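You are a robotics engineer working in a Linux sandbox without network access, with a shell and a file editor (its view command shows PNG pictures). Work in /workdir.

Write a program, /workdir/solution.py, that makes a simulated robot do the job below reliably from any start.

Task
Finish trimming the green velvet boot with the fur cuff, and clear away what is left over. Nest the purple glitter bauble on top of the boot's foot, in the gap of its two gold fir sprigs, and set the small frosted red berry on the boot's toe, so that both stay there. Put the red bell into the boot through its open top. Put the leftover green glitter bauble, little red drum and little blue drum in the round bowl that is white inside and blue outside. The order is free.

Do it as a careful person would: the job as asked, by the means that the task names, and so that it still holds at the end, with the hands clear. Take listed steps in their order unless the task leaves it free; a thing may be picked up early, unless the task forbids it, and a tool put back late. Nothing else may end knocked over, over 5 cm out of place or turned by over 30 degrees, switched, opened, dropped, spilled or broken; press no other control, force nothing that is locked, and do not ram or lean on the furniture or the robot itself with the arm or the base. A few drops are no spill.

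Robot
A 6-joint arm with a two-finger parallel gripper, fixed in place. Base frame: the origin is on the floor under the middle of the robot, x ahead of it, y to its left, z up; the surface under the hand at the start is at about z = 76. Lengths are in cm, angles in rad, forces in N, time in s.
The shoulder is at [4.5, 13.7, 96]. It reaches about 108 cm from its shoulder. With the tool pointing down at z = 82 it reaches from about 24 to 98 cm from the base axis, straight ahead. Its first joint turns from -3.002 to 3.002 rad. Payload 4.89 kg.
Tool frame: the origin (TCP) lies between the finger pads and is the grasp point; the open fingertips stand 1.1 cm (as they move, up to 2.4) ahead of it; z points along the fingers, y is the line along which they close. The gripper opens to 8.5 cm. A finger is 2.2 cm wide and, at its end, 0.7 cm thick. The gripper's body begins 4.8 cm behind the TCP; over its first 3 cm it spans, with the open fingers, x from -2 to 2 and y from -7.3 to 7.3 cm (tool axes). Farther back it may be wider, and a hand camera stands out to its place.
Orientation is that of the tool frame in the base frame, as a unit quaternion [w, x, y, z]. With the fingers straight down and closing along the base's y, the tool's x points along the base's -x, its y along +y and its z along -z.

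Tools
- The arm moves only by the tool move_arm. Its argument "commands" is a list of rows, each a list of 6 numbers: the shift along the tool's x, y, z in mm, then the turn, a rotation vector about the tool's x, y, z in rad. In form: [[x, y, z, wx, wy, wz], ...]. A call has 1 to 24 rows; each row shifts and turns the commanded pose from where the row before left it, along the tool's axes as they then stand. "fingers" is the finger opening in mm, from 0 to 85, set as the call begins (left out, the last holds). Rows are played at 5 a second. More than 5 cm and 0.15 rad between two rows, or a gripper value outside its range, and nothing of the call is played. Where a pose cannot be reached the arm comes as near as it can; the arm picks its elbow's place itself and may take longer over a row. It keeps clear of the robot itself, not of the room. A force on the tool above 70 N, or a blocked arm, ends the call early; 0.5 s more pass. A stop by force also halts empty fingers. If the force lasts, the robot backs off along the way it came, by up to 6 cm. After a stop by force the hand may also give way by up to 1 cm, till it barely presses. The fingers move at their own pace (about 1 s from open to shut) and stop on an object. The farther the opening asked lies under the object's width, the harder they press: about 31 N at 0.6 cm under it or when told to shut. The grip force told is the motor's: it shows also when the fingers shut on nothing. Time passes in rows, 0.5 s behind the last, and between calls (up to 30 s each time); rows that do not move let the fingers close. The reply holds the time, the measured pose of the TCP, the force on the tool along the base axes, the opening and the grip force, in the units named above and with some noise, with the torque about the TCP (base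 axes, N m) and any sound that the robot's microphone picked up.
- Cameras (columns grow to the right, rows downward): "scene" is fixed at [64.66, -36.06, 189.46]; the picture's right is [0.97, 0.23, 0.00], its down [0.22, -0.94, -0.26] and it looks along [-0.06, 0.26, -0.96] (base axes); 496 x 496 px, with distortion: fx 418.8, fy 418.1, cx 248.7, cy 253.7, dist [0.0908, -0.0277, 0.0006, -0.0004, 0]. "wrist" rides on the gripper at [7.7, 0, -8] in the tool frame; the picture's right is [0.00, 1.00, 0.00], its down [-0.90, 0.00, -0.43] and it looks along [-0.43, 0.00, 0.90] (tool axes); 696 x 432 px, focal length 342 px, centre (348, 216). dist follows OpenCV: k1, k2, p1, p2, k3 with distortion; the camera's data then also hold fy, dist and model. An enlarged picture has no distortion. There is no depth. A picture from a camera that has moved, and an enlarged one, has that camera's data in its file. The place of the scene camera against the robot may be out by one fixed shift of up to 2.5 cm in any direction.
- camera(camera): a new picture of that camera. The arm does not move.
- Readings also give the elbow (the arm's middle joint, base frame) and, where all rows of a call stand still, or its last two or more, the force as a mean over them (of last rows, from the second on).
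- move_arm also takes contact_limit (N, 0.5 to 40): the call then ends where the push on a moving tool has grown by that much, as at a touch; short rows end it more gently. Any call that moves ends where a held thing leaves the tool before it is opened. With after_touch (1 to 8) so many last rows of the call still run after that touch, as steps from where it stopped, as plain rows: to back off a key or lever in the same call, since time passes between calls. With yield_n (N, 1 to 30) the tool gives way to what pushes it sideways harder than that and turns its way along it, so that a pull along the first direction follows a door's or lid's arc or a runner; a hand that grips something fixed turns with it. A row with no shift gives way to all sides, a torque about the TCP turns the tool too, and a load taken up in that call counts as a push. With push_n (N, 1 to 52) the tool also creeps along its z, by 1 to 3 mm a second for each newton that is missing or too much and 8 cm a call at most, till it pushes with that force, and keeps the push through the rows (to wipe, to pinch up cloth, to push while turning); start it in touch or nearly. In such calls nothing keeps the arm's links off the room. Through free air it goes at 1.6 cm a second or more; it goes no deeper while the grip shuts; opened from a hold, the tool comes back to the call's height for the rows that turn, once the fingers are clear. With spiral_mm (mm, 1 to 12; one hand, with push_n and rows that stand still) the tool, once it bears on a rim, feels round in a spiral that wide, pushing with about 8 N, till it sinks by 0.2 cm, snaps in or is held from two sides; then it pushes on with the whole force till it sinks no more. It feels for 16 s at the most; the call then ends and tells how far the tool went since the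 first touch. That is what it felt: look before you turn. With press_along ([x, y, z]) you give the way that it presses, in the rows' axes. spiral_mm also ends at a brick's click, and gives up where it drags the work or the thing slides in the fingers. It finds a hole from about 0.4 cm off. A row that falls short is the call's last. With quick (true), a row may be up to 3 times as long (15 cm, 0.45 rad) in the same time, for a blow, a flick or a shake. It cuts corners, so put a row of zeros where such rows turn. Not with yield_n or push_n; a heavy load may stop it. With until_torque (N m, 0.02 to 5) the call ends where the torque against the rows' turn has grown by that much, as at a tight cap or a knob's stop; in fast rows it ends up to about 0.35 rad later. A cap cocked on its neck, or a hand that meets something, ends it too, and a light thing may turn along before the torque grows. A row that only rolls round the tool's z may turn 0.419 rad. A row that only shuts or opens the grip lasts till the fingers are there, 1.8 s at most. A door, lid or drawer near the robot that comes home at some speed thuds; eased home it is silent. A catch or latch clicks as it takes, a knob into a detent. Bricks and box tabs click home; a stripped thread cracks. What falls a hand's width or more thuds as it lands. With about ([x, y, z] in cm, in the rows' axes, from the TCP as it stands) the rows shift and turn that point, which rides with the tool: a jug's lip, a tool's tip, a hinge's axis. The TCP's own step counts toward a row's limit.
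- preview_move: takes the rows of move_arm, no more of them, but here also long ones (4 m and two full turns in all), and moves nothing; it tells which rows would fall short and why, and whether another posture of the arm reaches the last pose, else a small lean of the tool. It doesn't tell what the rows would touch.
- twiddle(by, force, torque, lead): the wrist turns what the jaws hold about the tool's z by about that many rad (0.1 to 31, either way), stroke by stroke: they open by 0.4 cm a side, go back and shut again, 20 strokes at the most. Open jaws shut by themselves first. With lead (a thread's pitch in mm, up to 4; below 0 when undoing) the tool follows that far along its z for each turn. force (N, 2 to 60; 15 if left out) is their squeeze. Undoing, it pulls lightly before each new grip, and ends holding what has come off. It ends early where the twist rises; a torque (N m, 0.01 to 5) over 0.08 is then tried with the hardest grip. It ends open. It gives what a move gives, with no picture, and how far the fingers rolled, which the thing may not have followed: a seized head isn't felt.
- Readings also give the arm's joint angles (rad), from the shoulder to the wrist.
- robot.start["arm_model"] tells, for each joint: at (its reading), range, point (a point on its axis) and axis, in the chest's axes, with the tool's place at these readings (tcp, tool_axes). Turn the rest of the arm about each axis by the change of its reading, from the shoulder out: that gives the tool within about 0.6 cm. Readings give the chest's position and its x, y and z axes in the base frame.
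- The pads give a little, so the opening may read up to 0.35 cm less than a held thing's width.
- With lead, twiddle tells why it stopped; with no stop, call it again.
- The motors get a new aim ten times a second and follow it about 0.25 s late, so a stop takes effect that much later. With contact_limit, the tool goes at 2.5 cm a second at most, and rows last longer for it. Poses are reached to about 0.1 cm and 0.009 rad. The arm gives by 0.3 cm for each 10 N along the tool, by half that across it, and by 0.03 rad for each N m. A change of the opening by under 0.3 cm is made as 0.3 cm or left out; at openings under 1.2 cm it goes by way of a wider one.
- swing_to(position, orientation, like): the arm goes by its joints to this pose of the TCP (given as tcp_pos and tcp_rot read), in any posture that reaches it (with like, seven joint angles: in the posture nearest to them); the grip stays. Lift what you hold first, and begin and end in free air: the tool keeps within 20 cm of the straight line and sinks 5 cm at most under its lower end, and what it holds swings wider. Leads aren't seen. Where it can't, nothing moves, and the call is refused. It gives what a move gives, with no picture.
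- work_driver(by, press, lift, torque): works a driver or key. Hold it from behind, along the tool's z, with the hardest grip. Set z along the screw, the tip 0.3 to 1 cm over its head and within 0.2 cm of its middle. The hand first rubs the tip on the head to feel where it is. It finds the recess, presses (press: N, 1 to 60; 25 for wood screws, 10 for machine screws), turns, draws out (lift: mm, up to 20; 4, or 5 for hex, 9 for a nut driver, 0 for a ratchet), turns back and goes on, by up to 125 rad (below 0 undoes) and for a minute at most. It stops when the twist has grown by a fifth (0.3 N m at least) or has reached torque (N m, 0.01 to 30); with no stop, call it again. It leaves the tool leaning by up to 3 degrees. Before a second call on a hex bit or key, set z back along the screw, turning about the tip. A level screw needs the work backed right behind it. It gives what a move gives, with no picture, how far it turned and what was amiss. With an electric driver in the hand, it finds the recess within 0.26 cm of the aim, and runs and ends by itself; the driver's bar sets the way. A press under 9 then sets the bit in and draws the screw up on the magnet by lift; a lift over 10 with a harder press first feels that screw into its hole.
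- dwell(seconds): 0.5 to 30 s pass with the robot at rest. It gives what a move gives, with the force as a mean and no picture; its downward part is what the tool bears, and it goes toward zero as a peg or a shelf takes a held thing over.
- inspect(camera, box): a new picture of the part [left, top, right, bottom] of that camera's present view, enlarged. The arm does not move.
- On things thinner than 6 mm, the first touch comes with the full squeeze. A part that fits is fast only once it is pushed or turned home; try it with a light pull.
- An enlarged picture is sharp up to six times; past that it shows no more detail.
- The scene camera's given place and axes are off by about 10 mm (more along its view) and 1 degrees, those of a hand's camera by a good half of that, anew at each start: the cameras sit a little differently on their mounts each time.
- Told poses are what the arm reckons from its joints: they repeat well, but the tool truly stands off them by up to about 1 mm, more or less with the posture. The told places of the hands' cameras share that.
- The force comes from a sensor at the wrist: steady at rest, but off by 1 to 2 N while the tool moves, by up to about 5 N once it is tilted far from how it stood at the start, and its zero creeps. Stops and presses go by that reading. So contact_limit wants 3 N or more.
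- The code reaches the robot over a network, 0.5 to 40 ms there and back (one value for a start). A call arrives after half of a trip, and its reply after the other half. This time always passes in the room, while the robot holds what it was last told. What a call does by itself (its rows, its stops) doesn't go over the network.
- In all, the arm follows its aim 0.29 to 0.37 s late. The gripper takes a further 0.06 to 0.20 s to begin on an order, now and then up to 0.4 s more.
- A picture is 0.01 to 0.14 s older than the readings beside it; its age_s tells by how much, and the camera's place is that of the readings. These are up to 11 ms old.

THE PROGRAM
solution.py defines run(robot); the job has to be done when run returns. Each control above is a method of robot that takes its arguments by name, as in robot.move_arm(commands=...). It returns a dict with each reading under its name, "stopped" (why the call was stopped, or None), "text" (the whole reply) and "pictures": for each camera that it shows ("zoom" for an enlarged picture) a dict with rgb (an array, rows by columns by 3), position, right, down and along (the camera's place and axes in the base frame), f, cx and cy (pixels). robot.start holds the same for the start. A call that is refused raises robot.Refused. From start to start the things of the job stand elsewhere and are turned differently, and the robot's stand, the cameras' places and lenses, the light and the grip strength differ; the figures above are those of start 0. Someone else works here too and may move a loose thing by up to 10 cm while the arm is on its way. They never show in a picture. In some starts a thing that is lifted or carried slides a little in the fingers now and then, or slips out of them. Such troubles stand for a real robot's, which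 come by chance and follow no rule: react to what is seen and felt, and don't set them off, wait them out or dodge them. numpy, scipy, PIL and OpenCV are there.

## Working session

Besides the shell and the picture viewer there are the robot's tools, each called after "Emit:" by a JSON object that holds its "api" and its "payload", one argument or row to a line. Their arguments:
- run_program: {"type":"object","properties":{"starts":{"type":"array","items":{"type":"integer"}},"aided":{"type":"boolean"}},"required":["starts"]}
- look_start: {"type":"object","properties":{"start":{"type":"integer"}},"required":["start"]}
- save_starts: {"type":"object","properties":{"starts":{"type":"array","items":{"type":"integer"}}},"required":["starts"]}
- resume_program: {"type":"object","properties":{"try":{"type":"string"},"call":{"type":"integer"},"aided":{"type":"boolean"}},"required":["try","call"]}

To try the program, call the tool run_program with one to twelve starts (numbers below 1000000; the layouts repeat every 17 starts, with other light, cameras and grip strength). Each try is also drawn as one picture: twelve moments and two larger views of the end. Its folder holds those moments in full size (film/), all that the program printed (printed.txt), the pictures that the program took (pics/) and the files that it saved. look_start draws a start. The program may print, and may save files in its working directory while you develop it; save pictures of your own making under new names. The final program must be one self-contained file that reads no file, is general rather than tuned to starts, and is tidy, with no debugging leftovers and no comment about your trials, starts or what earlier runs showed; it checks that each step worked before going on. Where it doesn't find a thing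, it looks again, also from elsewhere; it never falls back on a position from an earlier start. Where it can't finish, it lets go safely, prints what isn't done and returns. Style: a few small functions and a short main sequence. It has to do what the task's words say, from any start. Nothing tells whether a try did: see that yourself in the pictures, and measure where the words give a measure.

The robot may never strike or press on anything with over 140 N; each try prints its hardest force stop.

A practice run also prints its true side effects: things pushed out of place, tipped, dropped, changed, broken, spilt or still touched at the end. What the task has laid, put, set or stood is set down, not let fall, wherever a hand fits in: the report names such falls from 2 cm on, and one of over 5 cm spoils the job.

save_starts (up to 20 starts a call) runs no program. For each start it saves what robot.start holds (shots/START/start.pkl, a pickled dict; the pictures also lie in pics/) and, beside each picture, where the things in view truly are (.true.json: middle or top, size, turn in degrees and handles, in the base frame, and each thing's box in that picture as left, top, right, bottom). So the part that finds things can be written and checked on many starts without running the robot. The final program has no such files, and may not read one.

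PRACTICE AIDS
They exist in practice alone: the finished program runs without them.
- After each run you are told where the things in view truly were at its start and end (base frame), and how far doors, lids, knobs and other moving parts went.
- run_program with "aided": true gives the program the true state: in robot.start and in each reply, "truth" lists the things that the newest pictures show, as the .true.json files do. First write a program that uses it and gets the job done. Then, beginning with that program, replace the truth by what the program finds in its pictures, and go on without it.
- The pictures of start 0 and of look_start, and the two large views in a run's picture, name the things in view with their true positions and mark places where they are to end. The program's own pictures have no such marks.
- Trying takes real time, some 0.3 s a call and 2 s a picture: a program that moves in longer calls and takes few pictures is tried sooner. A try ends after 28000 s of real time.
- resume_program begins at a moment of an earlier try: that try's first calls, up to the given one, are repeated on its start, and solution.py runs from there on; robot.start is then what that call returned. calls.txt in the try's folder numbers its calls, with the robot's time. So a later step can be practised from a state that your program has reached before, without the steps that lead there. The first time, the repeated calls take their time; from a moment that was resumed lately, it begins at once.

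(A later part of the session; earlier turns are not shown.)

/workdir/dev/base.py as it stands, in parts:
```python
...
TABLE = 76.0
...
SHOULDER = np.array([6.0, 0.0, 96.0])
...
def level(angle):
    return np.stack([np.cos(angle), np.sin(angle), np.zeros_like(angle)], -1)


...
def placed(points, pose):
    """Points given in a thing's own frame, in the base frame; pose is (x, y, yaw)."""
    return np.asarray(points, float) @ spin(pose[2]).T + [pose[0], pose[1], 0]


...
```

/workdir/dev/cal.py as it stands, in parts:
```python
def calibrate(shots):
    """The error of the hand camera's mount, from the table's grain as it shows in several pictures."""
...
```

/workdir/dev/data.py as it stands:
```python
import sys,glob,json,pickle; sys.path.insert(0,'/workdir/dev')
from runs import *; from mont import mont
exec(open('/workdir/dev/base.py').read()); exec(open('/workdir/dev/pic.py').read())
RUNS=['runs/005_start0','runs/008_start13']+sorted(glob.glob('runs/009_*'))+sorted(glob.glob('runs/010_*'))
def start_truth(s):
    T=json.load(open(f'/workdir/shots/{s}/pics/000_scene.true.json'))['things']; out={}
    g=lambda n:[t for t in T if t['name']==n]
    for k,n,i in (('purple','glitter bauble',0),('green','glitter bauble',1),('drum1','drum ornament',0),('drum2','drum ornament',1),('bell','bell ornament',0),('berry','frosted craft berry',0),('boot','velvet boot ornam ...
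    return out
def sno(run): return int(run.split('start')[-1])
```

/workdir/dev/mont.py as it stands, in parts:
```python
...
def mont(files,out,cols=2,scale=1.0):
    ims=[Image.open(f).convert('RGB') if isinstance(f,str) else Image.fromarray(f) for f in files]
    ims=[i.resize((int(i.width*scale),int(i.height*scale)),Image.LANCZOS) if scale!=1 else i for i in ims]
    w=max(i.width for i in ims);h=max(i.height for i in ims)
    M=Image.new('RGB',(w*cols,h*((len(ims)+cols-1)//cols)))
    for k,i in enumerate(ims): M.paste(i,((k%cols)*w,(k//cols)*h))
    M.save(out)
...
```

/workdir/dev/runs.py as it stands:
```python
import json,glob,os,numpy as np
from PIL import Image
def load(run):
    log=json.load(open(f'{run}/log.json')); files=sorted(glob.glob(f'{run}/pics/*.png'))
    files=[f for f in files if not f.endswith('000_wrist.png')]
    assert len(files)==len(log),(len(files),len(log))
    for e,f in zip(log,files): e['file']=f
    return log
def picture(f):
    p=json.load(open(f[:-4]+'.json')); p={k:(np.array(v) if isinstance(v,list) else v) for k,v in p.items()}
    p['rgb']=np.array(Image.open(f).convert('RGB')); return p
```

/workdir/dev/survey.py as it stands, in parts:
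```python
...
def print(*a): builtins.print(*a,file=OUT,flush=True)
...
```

View /workdir/view/t.png

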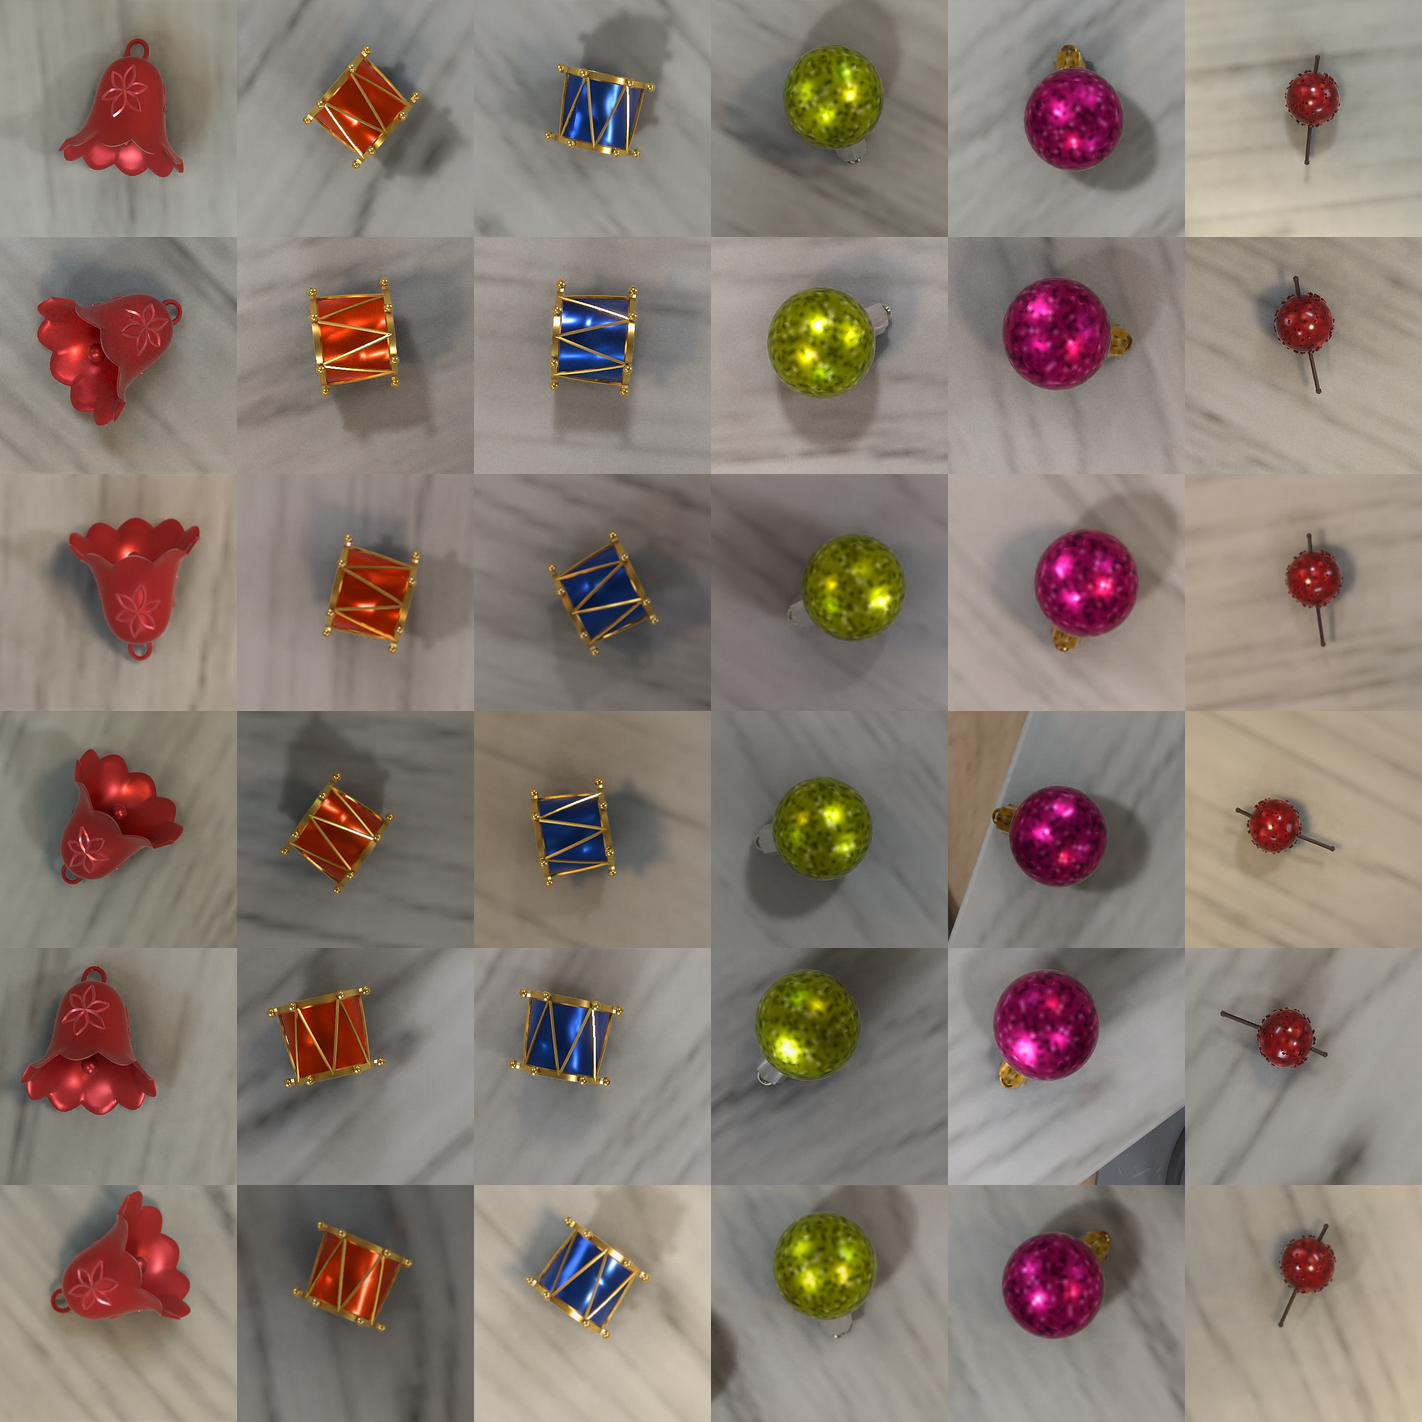

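```bash
cd /workdir && cat > dev/t_col.py <<'E'
from data import *
import matplotlib; matplotlib.use('Agg'); import matplotlib.pyplot as plt
E
python -c "import matplotlib" ; cat > dev/t_col.py <<'E'
from data import *
for k in ('bell','berry','drum1','drum2','green','purple'):
    rows=[]
    for r in RUNS:
        L=load(r); e=[e for e in L if e['label']=='zoom '+k][0]
        rgb=picture(e['file'])['rgb'][100:332,232:464]
        hsv=cv2.cvtColor(cv2.GaussianBlur(rgb,(0,0),1.5).astype('f')/255,cv2.COLOR_RGB2HSV)
        m=hsv[...,1]>0.5; h=(hsv[...,0][m]+60)%360-60
        if k=='drum2': h=h[h>150]
        t=np.median(picture(e['file'])['rgb'].reshape(-1,3),0); th=cv2.cvtColor(t[None,None].astype('f')/255,cv2.COLOR_RGB2HSV)[0,0]
        rows.append([*np.percentile(h,[5,50,95]),*np.percentile(hsv[...,1][m],[10,50]),*np.percentile(hsv[...,2][m],[5,50]),th[1],th[2]])
    rows=np.array(rows); np.set_printoptions(suppress=True,precision=2,linewidth=150)
    print(k); print(' min',rows.min(0)); print(' med',np.median(rows,0)); print(' max',rows.max(0))
E
python dev/t_col.py
```

```text
bell
 min [-6.67  0.    2.31  0.58  0.68  0.34  0.42  0.04  0.47]
 med [-1.34  1.56  4.7   0.62  0.72  0.45  0.54  0.13  0.59]
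 max [0.   2.63 6.8  0.63 0.75 0.57 0.67 0.21 0.76]
berry
 min [-2.9   0.    3.08  0.56  0.69  0.25  0.36  0.06  0.5 ]
 med [-1.16  1.41  6.09  0.58  0.72  0.33  0.43  0.14  0.66]
 max [ 0.    2.43 10.38  0.59  0.76  0.42  0.54  0.22  0.83]
drum1
 min [10.17 13.11 36.14  0.61  0.82  0.31  0.43  0.04  0.35]
 med [10.86 15.83 39.83  0.62  0.87  0.4   0.53  0.1   0.5 ]
 max [12.18 17.85 43.23  0.65  0.94  0.49  0.66  0.19  0.68]
drum2
 min [214.17 220.   223.75   0.53   0.64   0.22   0.32   0.03   0.43]
 med [218.31 221.5  225.84   0.54   0.69   0.26   0.41   0.1    0.56]
 max [220.   224.31 229.81   0.55   0.74   0.33   0.52   0.23   0.73]
green
 min [54.92 59.18 63.06  0.66  0.93  0.2   0.27  0.02  0.32]
 med [59.45 62.98 66.33  0.68  0.95  0.27  0.37  0.08  0.48]
 max [65.09 66.86 70.31  0.7   0.97  0.33  0.43  0.16  0.64]
purple
 min [-40.45 -32.46 -24.32   0.65   0.85   0.21   0.33   0.03   0.37]
 med [-35.85 -28.56 -16.12   0.67   0.87   0.27   0.41   0.08   0.56]
 max [-30.28 -24.71  36.92   0.69   0.89   0.32   0.45   0.21   0.66]Traceback (most recent call last):
  File "<string>", line 1, in <module>
    import matplotlib
ModuleNotFoundError: No module named 'matplotlib'
```

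```bash
cd /workdir && cat > dev/pic.py <<'E'

class Picture:
    """A picture with its camera; mount corrects the camera's told place and axes."""

    def __init__(self, data, mount=np.zeros(6)):
        axes = np.array([data["right"], data["down"], data["along"]], float).T
        self.origin = data["position"] + axes @ mount[:3]
        self.axes = axes @ Rotation.from_rotvec(mount[3:]).as_matrix()
        self.lens = np.array([[data["f"], 0, data["cx"] - 0.5], [0, data["f"], data["cy"] - 0.5], [0, 0, 1]])
        self.rgb = np.ascontiguousarray(data["rgb"])

    @cached_property
    def hsv(self):
        return np.moveaxis(cv2.cvtColor(blur(self.rgb / 255, 0.7), cv2.COLOR_RGB2HSV), -1, 0)

    def coloured(self, hues=(0, 360)):
        hue, saturation, value = self.hsv
        return ((hue - hues[0]) % 360 < hues[1] - hues[0]) & (saturation > 0.45) & (saturation * value > 0.07)

    def pixels(self, points):
        q = (points - self.origin) @ self.axes @ self.lens.T
        return q[..., :2] / np.maximum(q[..., 2:], 0.1)

    def rays(self, pixels):
        pixels = np.asarray(pixels, float)
        d = np.append(pixels, np.ones_like(pixels[..., :1]), -1) @ np.linalg.inv(self.lens).T @ self.axes.T
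        return d / np.linalg.norm(d, axis=-1, keepdims=True)

    def on_level(self, pixels, z):
        d = self.rays(pixels)
        return self.origin + d * (z - self.origin[2]) / np.minimum(d[..., 2:], -0.05)

    def scale(self, point):
        """Pixels to the centimetre at a point."""
        return self.lens[0, 0] / ((point - self.origin) @ self.axes[:, 2])

    def sample(self, image, points):
        u, v = np.moveaxis(self.pixels(points), -1, 0)
        return map_coordinates(image, [v, u], order=1)
E
cat > dev/det.py <<'E'
from collections import namedtuple
from functools import cached_property
from scipy.ndimage import map_coordinates, distance_transform_edt
Kind = namedtuple("Kind", "hues area radius height")
GOLD = (24, 52)
KINDS = {"bell": Kind((-12, 9), 9.5, 2.2, 1.7), "berry": Kind((-12, 12), 1.9, 0.8, 0.8),
         "drum1": Kind((8, 24), 4.0, 1.7, 1.25), "drum2": Kind((205, 238), 3.5, 1.7, 1.25),
         "green": Kind((52, 80), 6.8, 1.5, 1.5), "purple": Kind((-55, -14), 6.8, 1.5, 1.5)}

def blur(image, sigma):
    return cv2.GaussianBlur(np.float32(image), (0, 0), sigma)

def disc(radius):
    return cv2.getStructuringElement(cv2.MORPH_ELLIPSE, (2 * int(round(radius)) + 1,) * 2)

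def sightings(view, name, floor=TABLE):
    """Patches that may be the named thing, as (doubt, place)."""
    kind, found = KINDS[name], []
    z = floor + kind.height
    own, vivid, gold = view.coloured(kind.hues), view.coloured(), view.coloured(GOLD)
    unit = view.scale(view.on_level(view.lens[:2, 2], z))
    joined = cv2.morphologyEx(np.uint8(own), cv2.MORPH_CLOSE, disc(max(1, 0.2 * unit)))
    _, _, stats, middles = cv2.connectedComponentsWithStats(joined)
    rows, columns = np.indices(own.shape)
    for (left, top, width, height, count), middle in zip(stats[1:], middles[1:]):
        place = view.on_level(middle, z)
        unit = view.scale(place)
        size = np.log(count / unit ** 2 * (view.rays(middle) @ view.axes[:, 2]) / kind.area)
        cut = min(left, top) == 0 or left + width == own.shape[1] or top + height == own.shape[0]
        if abs(size) > 1.2 or cut or np.hypot(*(place - SHOULDER)[:2]) > 118:
            continue
        r = np.hypot(columns - middle[0], rows - middle[1]) / unit
        inner, outer = r < kind.radius * 0.9, (r > kind.radius + 0.6) & (r < kind.radius + 2.6)
        found.append((place, size, np.log(width/height), own[inner].mean(), gold[inner].mean(), vivid[outer].mean(), own[outer].mean()))
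    return found
E
sed -i "s#^exec(open('/workdir/dev/base.py').*#for f in ('base','det','pic'): exec(open(f'/workdir/dev/{f}.py').read())#" dev/data.py
cat > dev/t_det.py <<'E'
from data import *
np.set_printoptions(suppress=True,precision=2,linewidth=150)
T={k:[] for k in KINDS};F={k:[] for k in KINDS}
for r in RUNS:
    L=load(r); tr=start_truth(sno(r)%17)
    V=[Picture(picture(e['file'])) for e in L if e['label']=='tile']
    C={k:[c for v in V for c in sightings(v,k)] for k in KINDS}
    g=min(C['purple'],key=lambda c:np.linalg.norm(c[0]-tr['purple']['centre'])) if C['purple'] else None
    sh=g[0]-tr['purple']['centre'] if g else 0
    for k in KINDS:
        ok=False
        for c in C[k]:
            d=np.linalg.norm(c[0]-sh-tr[k]['centre'])
            (T if d<3.2 else F)[k].append([*c[1:],sno(r),*c[0][:2]]); ok|=d<3.2
        if not ok: print('missing',r,k)
for k in KINDS:
    t=np.array(T[k]); f=np.array(F[k]).reshape(-1,9)
    print(k,len(t),len(f),'size aspect own gold vivid ownouter'); print(' min',t.min(0)[:6],'\n med',np.median(t,0)[:6],'\n max',t.max(0)[:6])
    f=f[np.argsort(f[:,4]+abs(f[:,0])*.3)][:7]; print(f)
E
python dev/t_det.py
```

```text
missing runs/009_start6 drum2
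missing runs/010_start29 drum2
missing runs/010_start36 drum2
bell 28 52 size aspect own gold vivid ownouter
 min [-0.41 -0.2   0.52  0.    0.    0.  ] 
 med [-0.27 -0.03  0.63  0.    0.    0.  ] 
 max [-0.02  0.09  0.76  0.    0.    0.  ]
[[ -0.58   0.22   0.49   0.     0.22   0.11   8.    59.96  84.2 ]
 [ -0.54   0.17   0.51   0.     0.25   0.08   1.   104.08  20.9 ]
 [ -0.65  -0.27   0.45   0.     0.23   0.09  36.    56.88  61.46]
 [ -0.65  -0.27   0.44   0.     0.24   0.09   0.    55.1   60.25]
 [ -0.53  -0.06   0.48   0.     0.27   0.1   29.    86.77   1.02]
 [ -0.84   0.09   0.38   0.     0.19   0.08  13.    88.56   3.02]
 [ -0.58   0.36   0.51   0.     0.27   0.07  21.    58.19  62.32]]
berry 39 95 size aspect own gold vivid ownouter
 min [-0.27 -0.08  0.86  0.    0.    0.  ] 
 med [-0.16  0.    0.97  0.    0.    0.  ] 
 max [-0.02  0.13  1.    0.    0.    0.  ]
[[ -0.43  -0.12   0.41   0.01   0.02   0.     5.    59.03  23.15]
 [  0.38   0.06   1.     0.     0.11   0.1   36.    56.4   66.4 ]
 [  0.4    0.     1.     0.     0.1    0.09   0.    54.51  65.07]
 [  0.5    0.     1.     0.     0.09   0.09  39.    57.71  70.78]
 [ -0.76  -0.07   0.41   0.     0.03   0.     5.    59.02  22.94]
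 [  0.58  -0.04   0.99   0.     0.09   0.08  27.    90.14   5.2 ]
 [  0.54   0.21   0.97   0.     0.1    0.1    1.   107.23  24.41]]
drum1 36 43 size aspect own gold vivid ownouter
 min [-0.4  -0.27  0.37  0.15  0.    0.  ] 
 med [-0.22 -0.04  0.42  0.27  0.    0.  ] 
 max [-0.02  0.33  0.56  0.37  0.    0.  ]
[[ -1.17   0.17   0.14   0.06   0.     0.    29.    41.93 -70.94]
 [ -0.53   1.01   0.31   0.02   0.23   0.04  35.    49.29 -56.93]
 [ -0.79   0.     0.26   0.     0.16   0.    29.    29.19 -78.36]
 [ -0.94   0.21   0.25   0.     0.13   0.01  21.    74.16 -33.65]
 [ -0.54   1.13   0.3    0.02   0.25   0.03  35.    49.29 -56.91]
 [ -1.15   0.14   0.18   0.     0.08   0.     1.    51.83 -59.52]
 [ -0.92   0.11   0.24   0.01   0.15   0.    28.    73.98 -22.47]]
drum2 27 98 size aspect own gold vivid ownouter
 min [-1.15 -0.22  0.11  0.    0.    0.  ] 
 med [-0.9   0.    0.15  0.05  0.    0.  ] 
 max [-0.44  0.33  0.25  0.14  0.    0.  ]
[[ -0.09   0.1    0.19   0.     0.02   0.02  33.   -10.15   8.24]
 [ -0.16  -0.54   0.25   0.     0.02   0.02   3.    -9.12  -1.11]
 [  0.    -0.39   0.39   0.     0.08   0.08   3.     8.48 -17.52]
 [  0.33   0.73   0.55   0.     0.01   0.01  36.    65.03 -34.72]
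 [ -0.37   0.35   0.23   0.     0.     0.    21.    -2.58   3.29]
 [ -0.34  -0.19   0.31   0.     0.02   0.     1.    43.57 -53.96]
 [  0.25  -0.29   0.59   0.     0.05   0.03   1.    53.86 -60.53]]
green 36 0 size aspect own gold vivid ownouter
 min [-0.14 -0.07  0.98  0.    0.    0.  ] 
 med [-0.1  0.   1.   0.   0.   0. ] 
 max [-0.01  0.04  1.    0.    0.    0.  ]
[]
purple 37 0 size aspect own gold vivid ownouter
 min [-0.89 -0.25  0.49  0.    0.    0.  ] 
 med [-0.13  0.    1.    0.    0.    0.  ] 
 max [-0.05  0.06  1.    0.    0.29  0.  ]
[]
```

```bash
cd /workdir && python - <<'E'
import sys; sys.path.insert(0,'dev')
from data import *
ims=[];M=[]
for r in RUNS:
    L=load(r); tr=start_truth(sno(r)%17)
    V=[Picture(picture(e['file'])) for e in L if e['label']=='tile']
    c=min([c for v in V for c in sightings(v,'drum1')],key=lambda c:np.linalg.norm(c[0]-tr['drum1']['centre'])); 
    P=c[0]-tr['drum1']['centre']+tr['drum2']['centre']
    v=min(V,key=lambda v:abs(v.pixels(P)-248).max()); u,w=v.pixels(P).astype(int)
    im=np.pad(v.rgb,((40,40),(40,40),(0,0)))[w:w+80,u:u+80]; ims.append(cv2.resize(im,(160,160),interpolation=cv2.INTER_NEAREST))
mont(ims,'view/t.png',8,1)
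E
```

```text
(no output)
```

View /workdir/view/t.png

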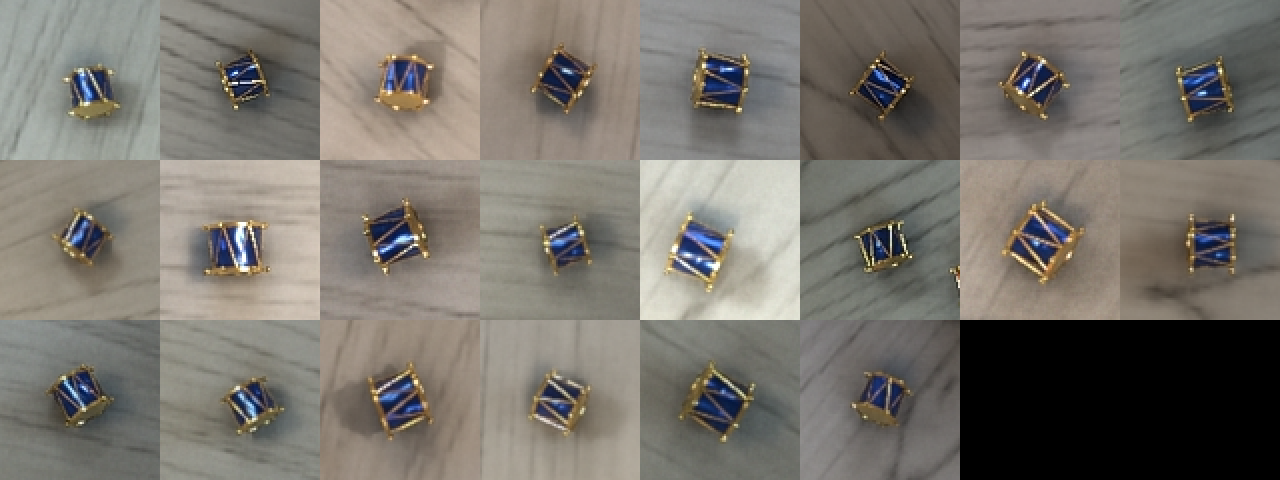

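```bash
cd /workdir && sed -i 's/blur(self.rgb \/ 255, 0.7)/np.float32(self.rgb \/ 255)/; s/saturation > 0.45/saturation > 0.42/' dev/pic.py && sed -i 's/0.2 \* unit/0.3 * unit/; s/(205, 238)/(208, 245)/' dev/det.py && python dev/t_det.py
```

```text
bell 27 55 size aspect own gold vivid ownouter
 min [-0.39 -0.19  0.52  0.    0.    0.  ] 
 med [-0.2   0.    0.65  0.    0.    0.  ] 
 max [0.   0.12 0.77 0.   0.   0.  ]
[[ -0.55   0.18   0.49   0.     0.22   0.11   8.    59.97  84.19]
 [ -0.53   0.13   0.51   0.     0.27   0.08   1.   104.08  20.89]
 [ -0.61  -0.26   0.46   0.     0.24   0.09  36.    56.88  61.5 ]
 [ -0.82   0.09   0.38   0.     0.19   0.08  13.    88.55   3.01]
 [ -0.51  -0.09   0.49   0.     0.28   0.1   29.    86.76   1.01]
 [ -0.61   0.27   0.45   0.     0.26   0.11  33.    60.28  63.32]
 [ -0.63  -0.22   0.45   0.     0.25   0.09   0.    55.1   60.27]]
berry 39 106 size aspect own gold vivid ownouter
 min [-0.23 -0.08  0.91  0.    0.    0.  ] 
 med [-0.1   0.    0.96  0.    0.    0.  ] 
 max [0.   0.13 0.99 0.   0.   0.  ]
[[  0.25  -0.15   0.47   0.     0.02   0.     5.    59.05  23.03]
 [  0.43   0.     1.     0.     0.11   0.09   0.    54.53  65.06]
 [  0.41   0.06   1.     0.     0.11   0.11  36.    56.41  66.42]
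 [  0.52   0.     1.     0.     0.1    0.09  39.    57.72  70.76]
 [  0.61  -0.04   0.99   0.     0.09   0.09  27.    90.13   5.18]
 [  0.58  -0.04   0.96   0.     0.11   0.09  28.    56.64  76.2 ]
 [  0.56   0.2    0.98   0.     0.11   0.1    1.   107.24  24.39]]
drum1 36 76 size aspect own gold vivid ownouter
 min [-0.4  -0.26  0.37  0.17  0.    0.  ] 
 med [-0.18 -0.05  0.42  0.29  0.    0.  ] 
 max [-0.05  0.29  0.51  0.41  0.    0.  ]
[[ -0.45  -0.04   0.18   0.19   0.     0.    29.    41.98 -70.55]
 [ -0.56   0.02   0.16   0.17   0.     0.    29.    36.18 -70.38]
 [ -0.56   0.06   0.17   0.04   0.     0.     6.    73.61 -16.35]
 [ -0.6   -0.03   0.11   0.03   0.     0.     9.    79.06 -20.58]
 [ -0.67   0.03   0.16   0.05   0.     0.     6.    73.63 -16.35]
 [ -0.72   0.07   0.1    0.     0.     0.     8.    63.43  -4.1 ]
 [ -0.86   0.09   0.15   0.11   0.     0.     6.    69.86 -20.3 ]]
drum2 32 84 size aspect own gold vivid ownouter
 min [-1.07 -0.25  0.1   0.04  0.    0.  ] 
 med [-0.49 -0.11  0.19  0.11  0.    0.  ] 
 max [-0.28  0.31  0.29  0.25  0.    0.  ]
[[ -0.03   0.18   0.44   0.     0.06   0.06  39.   -16.63 -16.29]
 [ -0.15   0.74   0.15   0.     0.03   0.03  32.    42.15 -25.71]
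 [ -0.38   0.54   0.15   0.     0.02   0.    36.    -5.9   36.36]
 [ -0.42  -0.51   0.09   0.     0.02   0.     8.   -16.11  19.04]
 [ -0.44   0.43   0.11   0.     0.02   0.02   3.    46.01 -40.64]
 [  0.49  -0.22   0.55   0.     0.02   0.02   2.     9.87  13.78]
 [  0.09   0.37   0.54   0.     0.15   0.06   1.   107.13   8.28]]
green 36 0 size aspect own gold vivid ownouter
 min [-0.12 -0.06  0.98  0.    0.    0.  ] 
 med [-0.09  0.    1.    0.    0.    0.  ] 
 max [-0.01  0.04  1.    0.    0.    0.  ]
[]
purple 36 0 size aspect own gold vivid ownouter
 min [-0.85 -0.25  0.51  0.    0.    0.  ] 
 med [-0.11  0.    1.    0.    0.    0.  ] 
 max [-0.04  0.06  1.    0.    0.39  0.  ]
[]
```

```bash
cd /workdir && python - <<'E'
import sys; sys.path.insert(0,'dev')
from data import *
ims=[]
for r in RUNS[0::3]:
    L=load(r); e=[e for e in L if e['label']=='boot'][0]
    v=Picture(picture(e['file'])); ims.append(v.rgb[20:400,130:570])
mont(ims,'view/t.png',4,0.9)
E
```

```text
(no output)
```

View /workdir/view/t.png

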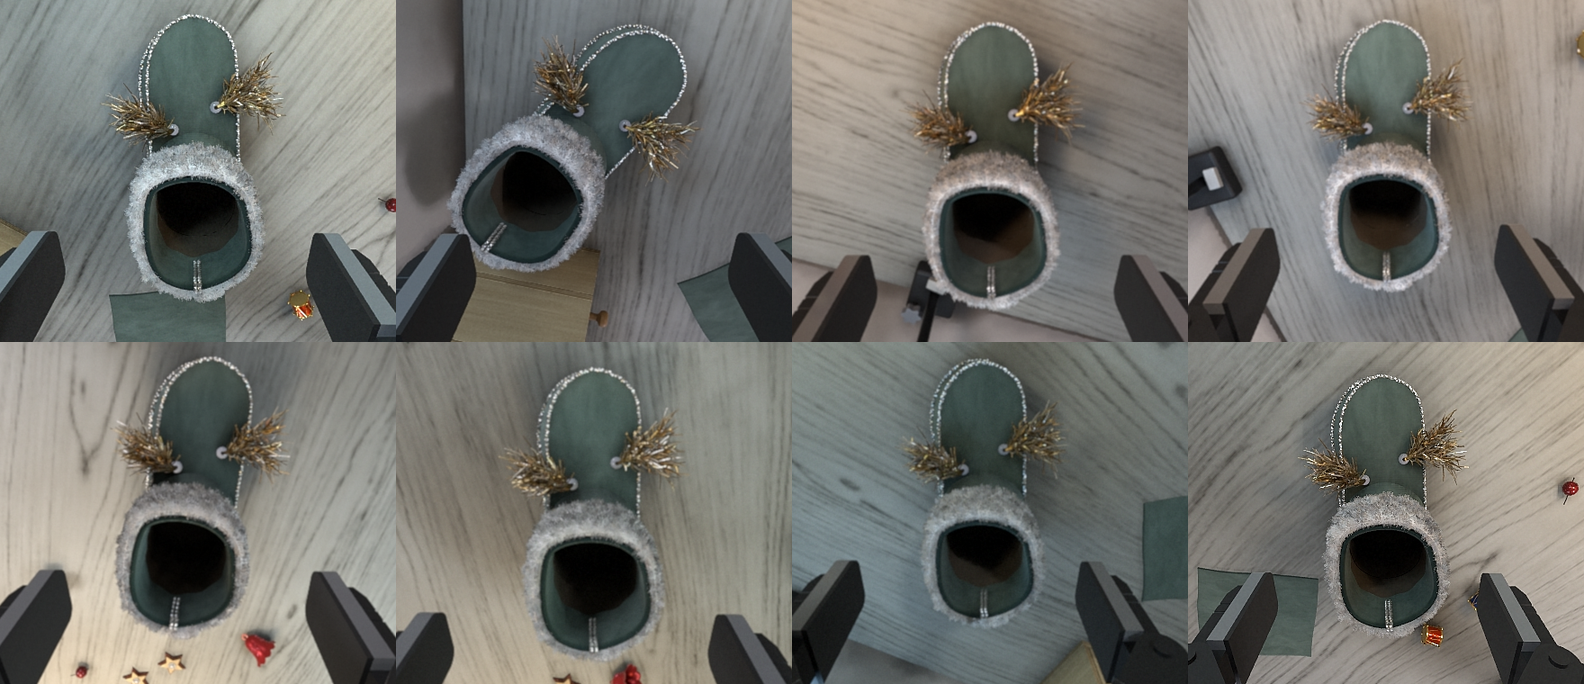

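```bash
cd /workdir && cat >> dev/det.py <<'E'

def patch(view, mask, point, gap):
    """The largest piece of a mask close to a point, with gaps up to that wide closed."""
    unit = view.scale(point)
    joined = cv2.morphologyEx(np.uint8(mask), cv2.MORPH_CLOSE, disc(gap / 2 * unit))
    outlines = cv2.findContours(joined, cv2.RETR_EXTERNAL, cv2.CHAIN_APPROX_NONE)[0]
    pixel = tuple(map(float, view.pixels(point)))
    outlines = [o for o in outlines if cv2.pointPolygonTest(o, pixel, True) > -1.5 * unit]
    return max(outlines, key=cv2.contourArea)

def sphere(view, outline):
    """The direction in which a ball is seen, and the sine of the angle that its radius takes up."""
    rays = view.rays(cv2.convexHull(outline)[:, 0])
    axis = np.linalg.lstsq(rays, np.ones(len(rays)), rcond=None)[0]
    return axis / np.linalg.norm(axis), np.sqrt(1 - 1 / (axis @ axis))
E
cat > dev/t_cal.py <<'E'
from data import *
import time
np.set_printoptions(suppress=True,precision=2,linewidth=170)
exec(open('dev/cal.py').read()); OFF=0.25
M={};E=[]
for r in RUNS:
    L=load(r); t=time.time()
    m,n,res,fr=calibrate([picture(e['file']) for e in L if e['label']=='cal']); t=time.time()-t
    m1=calibrate([picture(e['file']) for e in L if e['label'] in('cal','boot','bowl')])[0]
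    m2,n2,res2,fr2=calibrate([picture(e['file']) for e in L if e['label'] in('cal','boot','bowl') or e['label'].startswith('look')])
    M[r]=(m,m1,m2); tr=start_truth(sno(r)%17); row=[]
    for mm in (np.zeros(6),m,m1,m2):
        for k in ('green','purple'):
            e=[e for e in L if e['label']=='zoom '+k][0]; v=Picture(picture(e['file']),mm)
            c=np.array(tr[k]['centre'])-0.35*level(np.radians(tr[k]['yaw']))
            d,s=sphere(v,patch(v,v.coloured(KINDS[k].hues),c,0.1)); p=v.origin+d*(77.5-v.origin[2])/d[2]
            row.append([*(p-c)[:2],s*np.linalg.norm(p-v.origin)])
    E.append(row); print(r,np.array(row)[2:].ravel())
E=np.array(E); print(np.sqrt((E[...,:2]**2).sum(-1).mean(0)),E[...,2].mean(0),E[...,2].std(0)*10)
pickle.dump(M,open('dev/mounts.pkl','wb'))
E
python dev/t_cal.py
```

```text
runs/005_start0 [-0.03  0.1   1.45 -0.07  0.15  1.44 -0.06  0.12  1.46 -0.1   0.12  1.46 -0.1   0.11  1.46 -0.09  0.08  1.46]
runs/008_start13 [0.04 0.04 1.47 0.09 0.11 1.42 0.03 0.04 1.47 0.09 0.11 1.42 0.03 0.05 1.47 0.09 0.11 1.42]
runs/009_start1 [0.04 0.04 1.46 0.09 0.09 1.45 0.05 0.04 1.46 0.09 0.09 1.45 0.04 0.04 1.46 0.09 0.09 1.45]
runs/009_start2 [ 0.    0.11  1.44  0.1  -0.03  1.44 -0.01  0.08  1.45  0.12  0.01  1.46  0.    0.05  1.45  0.1   0.03  1.46]
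runs/009_start3 [0.12 0.04 1.44 0.09 0.03 1.44 0.09 0.06 1.46 0.13 0.06 1.46 0.08 0.06 1.46 0.13 0.06 1.46]
runs/009_start5 [ 0.07 -0.09  1.45  0.03 -0.07  1.45  0.04 -0.09  1.46  0.04 -0.05  1.46  0.04 -0.08  1.46  0.05 -0.05  1.46]
runs/009_start6 [ 0.1  -0.04  1.44 -0.1   0.01  1.43  0.05 -0.03  1.46 -0.04  0.02  1.45  0.04 -0.02  1.46 -0.03  0.02  1.45]
runs/009_start7 [ 0.06 -0.01  1.45  0.11  0.    1.43  0.04  0.03  1.47  0.06  0.    1.45  0.06  0.05  1.47  0.05  0.03  1.45]
runs/009_start8 [ 0.09 -0.12  1.45  0.02 -0.14  1.44  0.08 -0.17  1.46 -0.02 -0.11  1.45  0.07 -0.16  1.46 -0.01 -0.11  1.45]
runs/009_start9 [-0.03  0.04  1.45  0.06  0.01  1.45 -0.02 -0.03  1.46 -0.01  0.03  1.46  0.01 -0.03  1.46 -0.01 -0.    1.46]
runs/010_start17 [ 0.01  0.04  1.47 -0.02 -0.02  1.46 -0.01  0.06  1.47 -0.04  0.    1.46  0.02  0.06  1.47 -0.01  0.01  1.46]
runs/010_start21 [-0.14  0.02  1.47 -0.15 -0.05  1.46 -0.15  0.04  1.46 -0.15 -0.04  1.45 -0.14  0.04  1.46 -0.15 -0.03  1.45]
runs/010_start27 [0.04 0.01 1.45 0.12 0.04 1.44 0.07 0.04 1.46 0.14 0.07 1.45 0.07 0.05 1.46 0.14 0.07 1.45]
runs/010_start28 [0.02 0.15 1.44 0.06 0.08 1.43 0.08 0.14 1.47 0.1  0.04 1.45 0.07 0.14 1.46 0.09 0.04 1.45]
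runs/010_start29 [-0.05  0.11  1.46 -0.13  0.1   1.44 -0.06  0.06  1.47 -0.15  0.05  1.46 -0.07  0.06  1.47 -0.16  0.06  1.46]
runs/010_start31 [-0.05 -0.02  1.44 -0.02  0.01  1.44 -0.05  0.01  1.46 -0.01  0.04  1.45 -0.06 -0.    1.46 -0.02  0.03  1.45]
runs/010_start32 [ 0.11 -0.08  1.45  0.02 -0.1   1.45  0.11 -0.04  1.46  0.02 -0.06  1.46  0.11 -0.06  1.46  0.02 -0.07  1.46]
runs/010_start33 [-0.03 -0.03  1.45 -0.04  0.04  1.44 -0.02 -0.01  1.45 -0.01  0.04  1.45 -0.02 -0.01  1.45 -0.02  0.04  1.45]
runs/010_start35 [ 0.02  0.07  1.44  0.02  0.11  1.43 -0.    0.    1.46  0.02  0.04  1.44  0.    0.02  1.46  0.02  0.06  1.44]
runs/010_start36 [-0.08  0.05  1.44  0.02  0.02  1.44 -0.06  0.02  1.46  0.01 -0.02  1.45 -0.06  0.    1.46  0.   -0.03  1.45]
runs/010_start37 [-0.06 -0.09  1.44 -0.03 -0.1   1.43  0.   -0.07  1.47  0.02 -0.05  1.46  0.01 -0.08  1.47  0.04 -0.06  1.46]
runs/010_start39 [ 0.05  0.02  1.47  0.06 -0.03  1.47  0.04  0.04  1.47  0.05 -0.01  1.46  0.05  0.06  1.47  0.06  0.01  1.46]
[0.67 0.68 0.1  0.11 0.09 0.1  0.09 0.1 ] [1.47 1.46 1.45 1.44 1.46 1.45 1.46 1.45] [0.51 0.55 0.11 0.11 0.05 0.08 0.05 0.08]
```

```bash
cd /workdir && cat > dev/t_boot0.py <<'E'
from data import *
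M=pickle.load(open('dev/mounts.pkl','rb'))
g=np.mgrid[7:-7:-0.025,-12:12:0.025][::-1]
ims=[]
for z in (82.15,88.9):
    acc=[]
    for r in RUNS:
        L=load(r); tr=start_truth(sno(r)%17)['boot']; pose=[*tr['centre'][:2],np.radians(tr['yaw'])]
        e=[e for e in L if e['label']=='boot'][0]; v=Picture(picture(e['file']),M[r][2])
        P=placed(np.stack([g[0],g[1],np.full_like(g[0],z)],-1),pose)
        acc.append(np.stack([v.sample(v.rgb[...,c].astype('f'),P) for c in range(3)],-1))
    im=np.uint8(np.clip(np.mean(acc,0)*1.3,0,255)).copy(); np.save(f'dev/boot_{int(z)}.npy',np.mean(acc,0))
    for u in range(-12,12):
        for w in range(-6,7): cv2.circle(im,(int((u+12)*40),int((7-w)*40)),2 if u and w else 3,(255,0,0),-1)
    ims.append(im)
mont(ims,'view/t.png',1,1)
E
python dev/t_boot0.py
```

```text
(no output)
```

View /workdir/view/t.png

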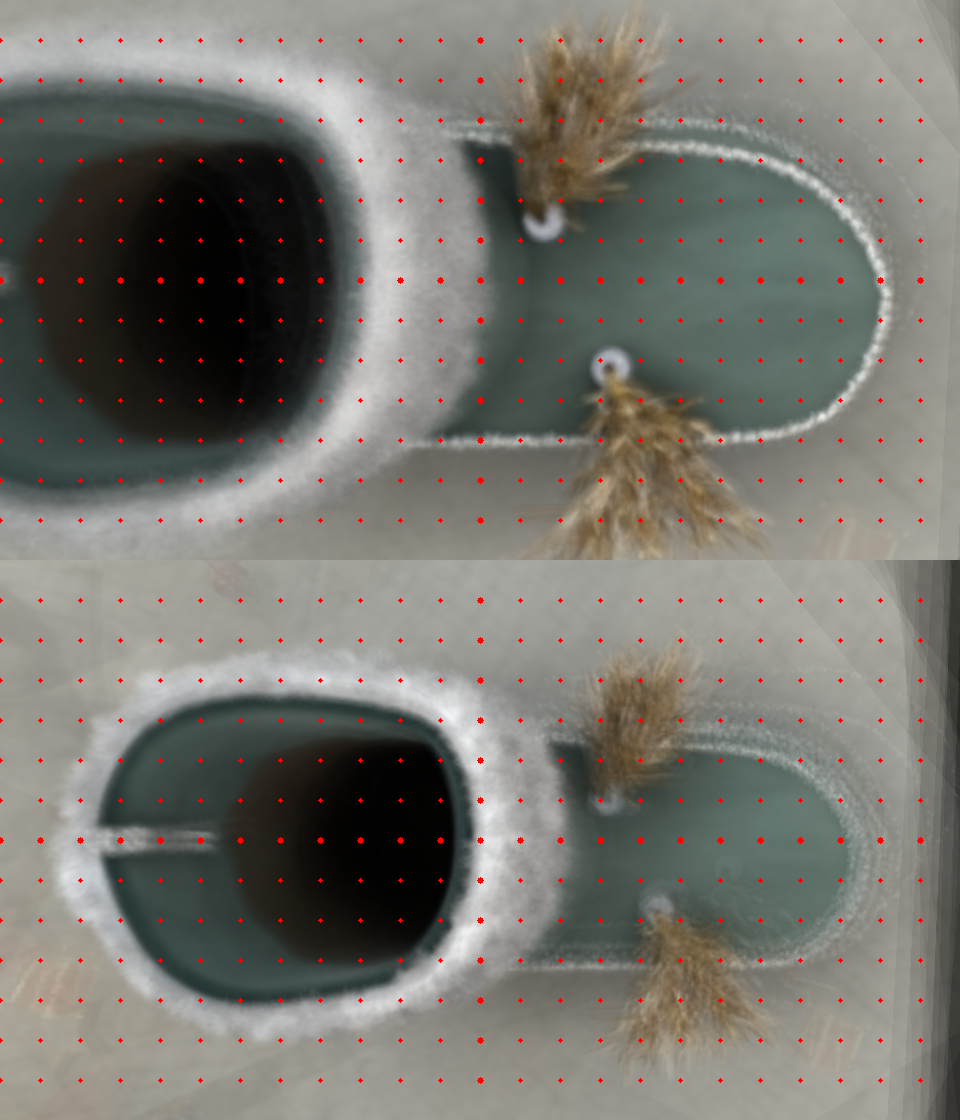

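```bash
cd /workdir && for i in 1 2 5 9; do cat runs/010_start39/pics/00${i}_zoom.json; echo; done; cat runs/010_start39/pics/000_scene.json; python - <<'E'
import sys; sys.path.insert(0,'dev')
from data import *
ims=[]
for r in RUNS[1::3][:4]:
    L=load(r); e=[e for e in L if e['label']=='bowl'][0]
    v=Picture(picture(e['file'])); ims.append(v.rgb[100:400,200:500])
for r in RUNS[2:6]:
    L=load(r); e=[e for e in L if e['label']=='carry bowl'][-1]
    v=Picture(picture(e['file'])); ims.append(v.rgb[100:400,200:500])
for r in RUNS[2:6]:
    L=load(r); e=[e for e in L if e['label']=='carry boot'][1]
    v=Picture(picture(e['file'])); ims.append(v.rgb[60:400,200:500])
mont(ims,'view/t.png',4,1)
E
```

```text
{"position": [70.46, -22.77, 188.29], "right": [0.7856, 0.6187, 0.0], "down": [0.6049, -0.7682, -0.2098], "along": [-0.1298, 0.1648, -0.9777], "f": 1081.7, "cx": 641.6, "cy": 655.7, "age_s": 0.091}
{"position": [70.46, -22.77, 188.29], "right": [0.7856, 0.6187, 0.0], "down": [0.6049, -0.7682, -0.2098], "along": [-0.1298, 0.1648, -0.9777], "f": 1056.5, "cx": 634.6, "cy": 262.6, "age_s": 0.044}
{"position": [70.46, -22.77, 188.29], "right": [0.7856, 0.6187, 0.0], "down": [0.6049, -0.7682, -0.2098], "along": [-0.1298, 0.1648, -0.9777], "f": 1054.7, "cx": 249.6, "cy": 262.5, "age_s": 0.094}
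{"position": [70.46, -22.77, 188.29], "right": [0.7856, 0.6187, 0.0], "down": [0.6049, -0.7682, -0.2098], "along": [-0.1298, 0.1648, -0.9777], "f": 1080.4, "cx": -142.5, "cy": -129.8, "age_s": 0.098}
{"position": [70.46, -22.77, 188.29], "right": [0.7856, 0.6187, 0.0], "down": [0.6049, -0.7682, -0.2098], "along": [-0.1298, 0.1648, -0.9777], "f": 407.0, "cx": 248.7, "cy": 253.7, "fy": 406.3, "dist": [0.0908, -0.0277, 0.0006, -0.0004, 0], "model": "radial", "age_s": 0.061}
```

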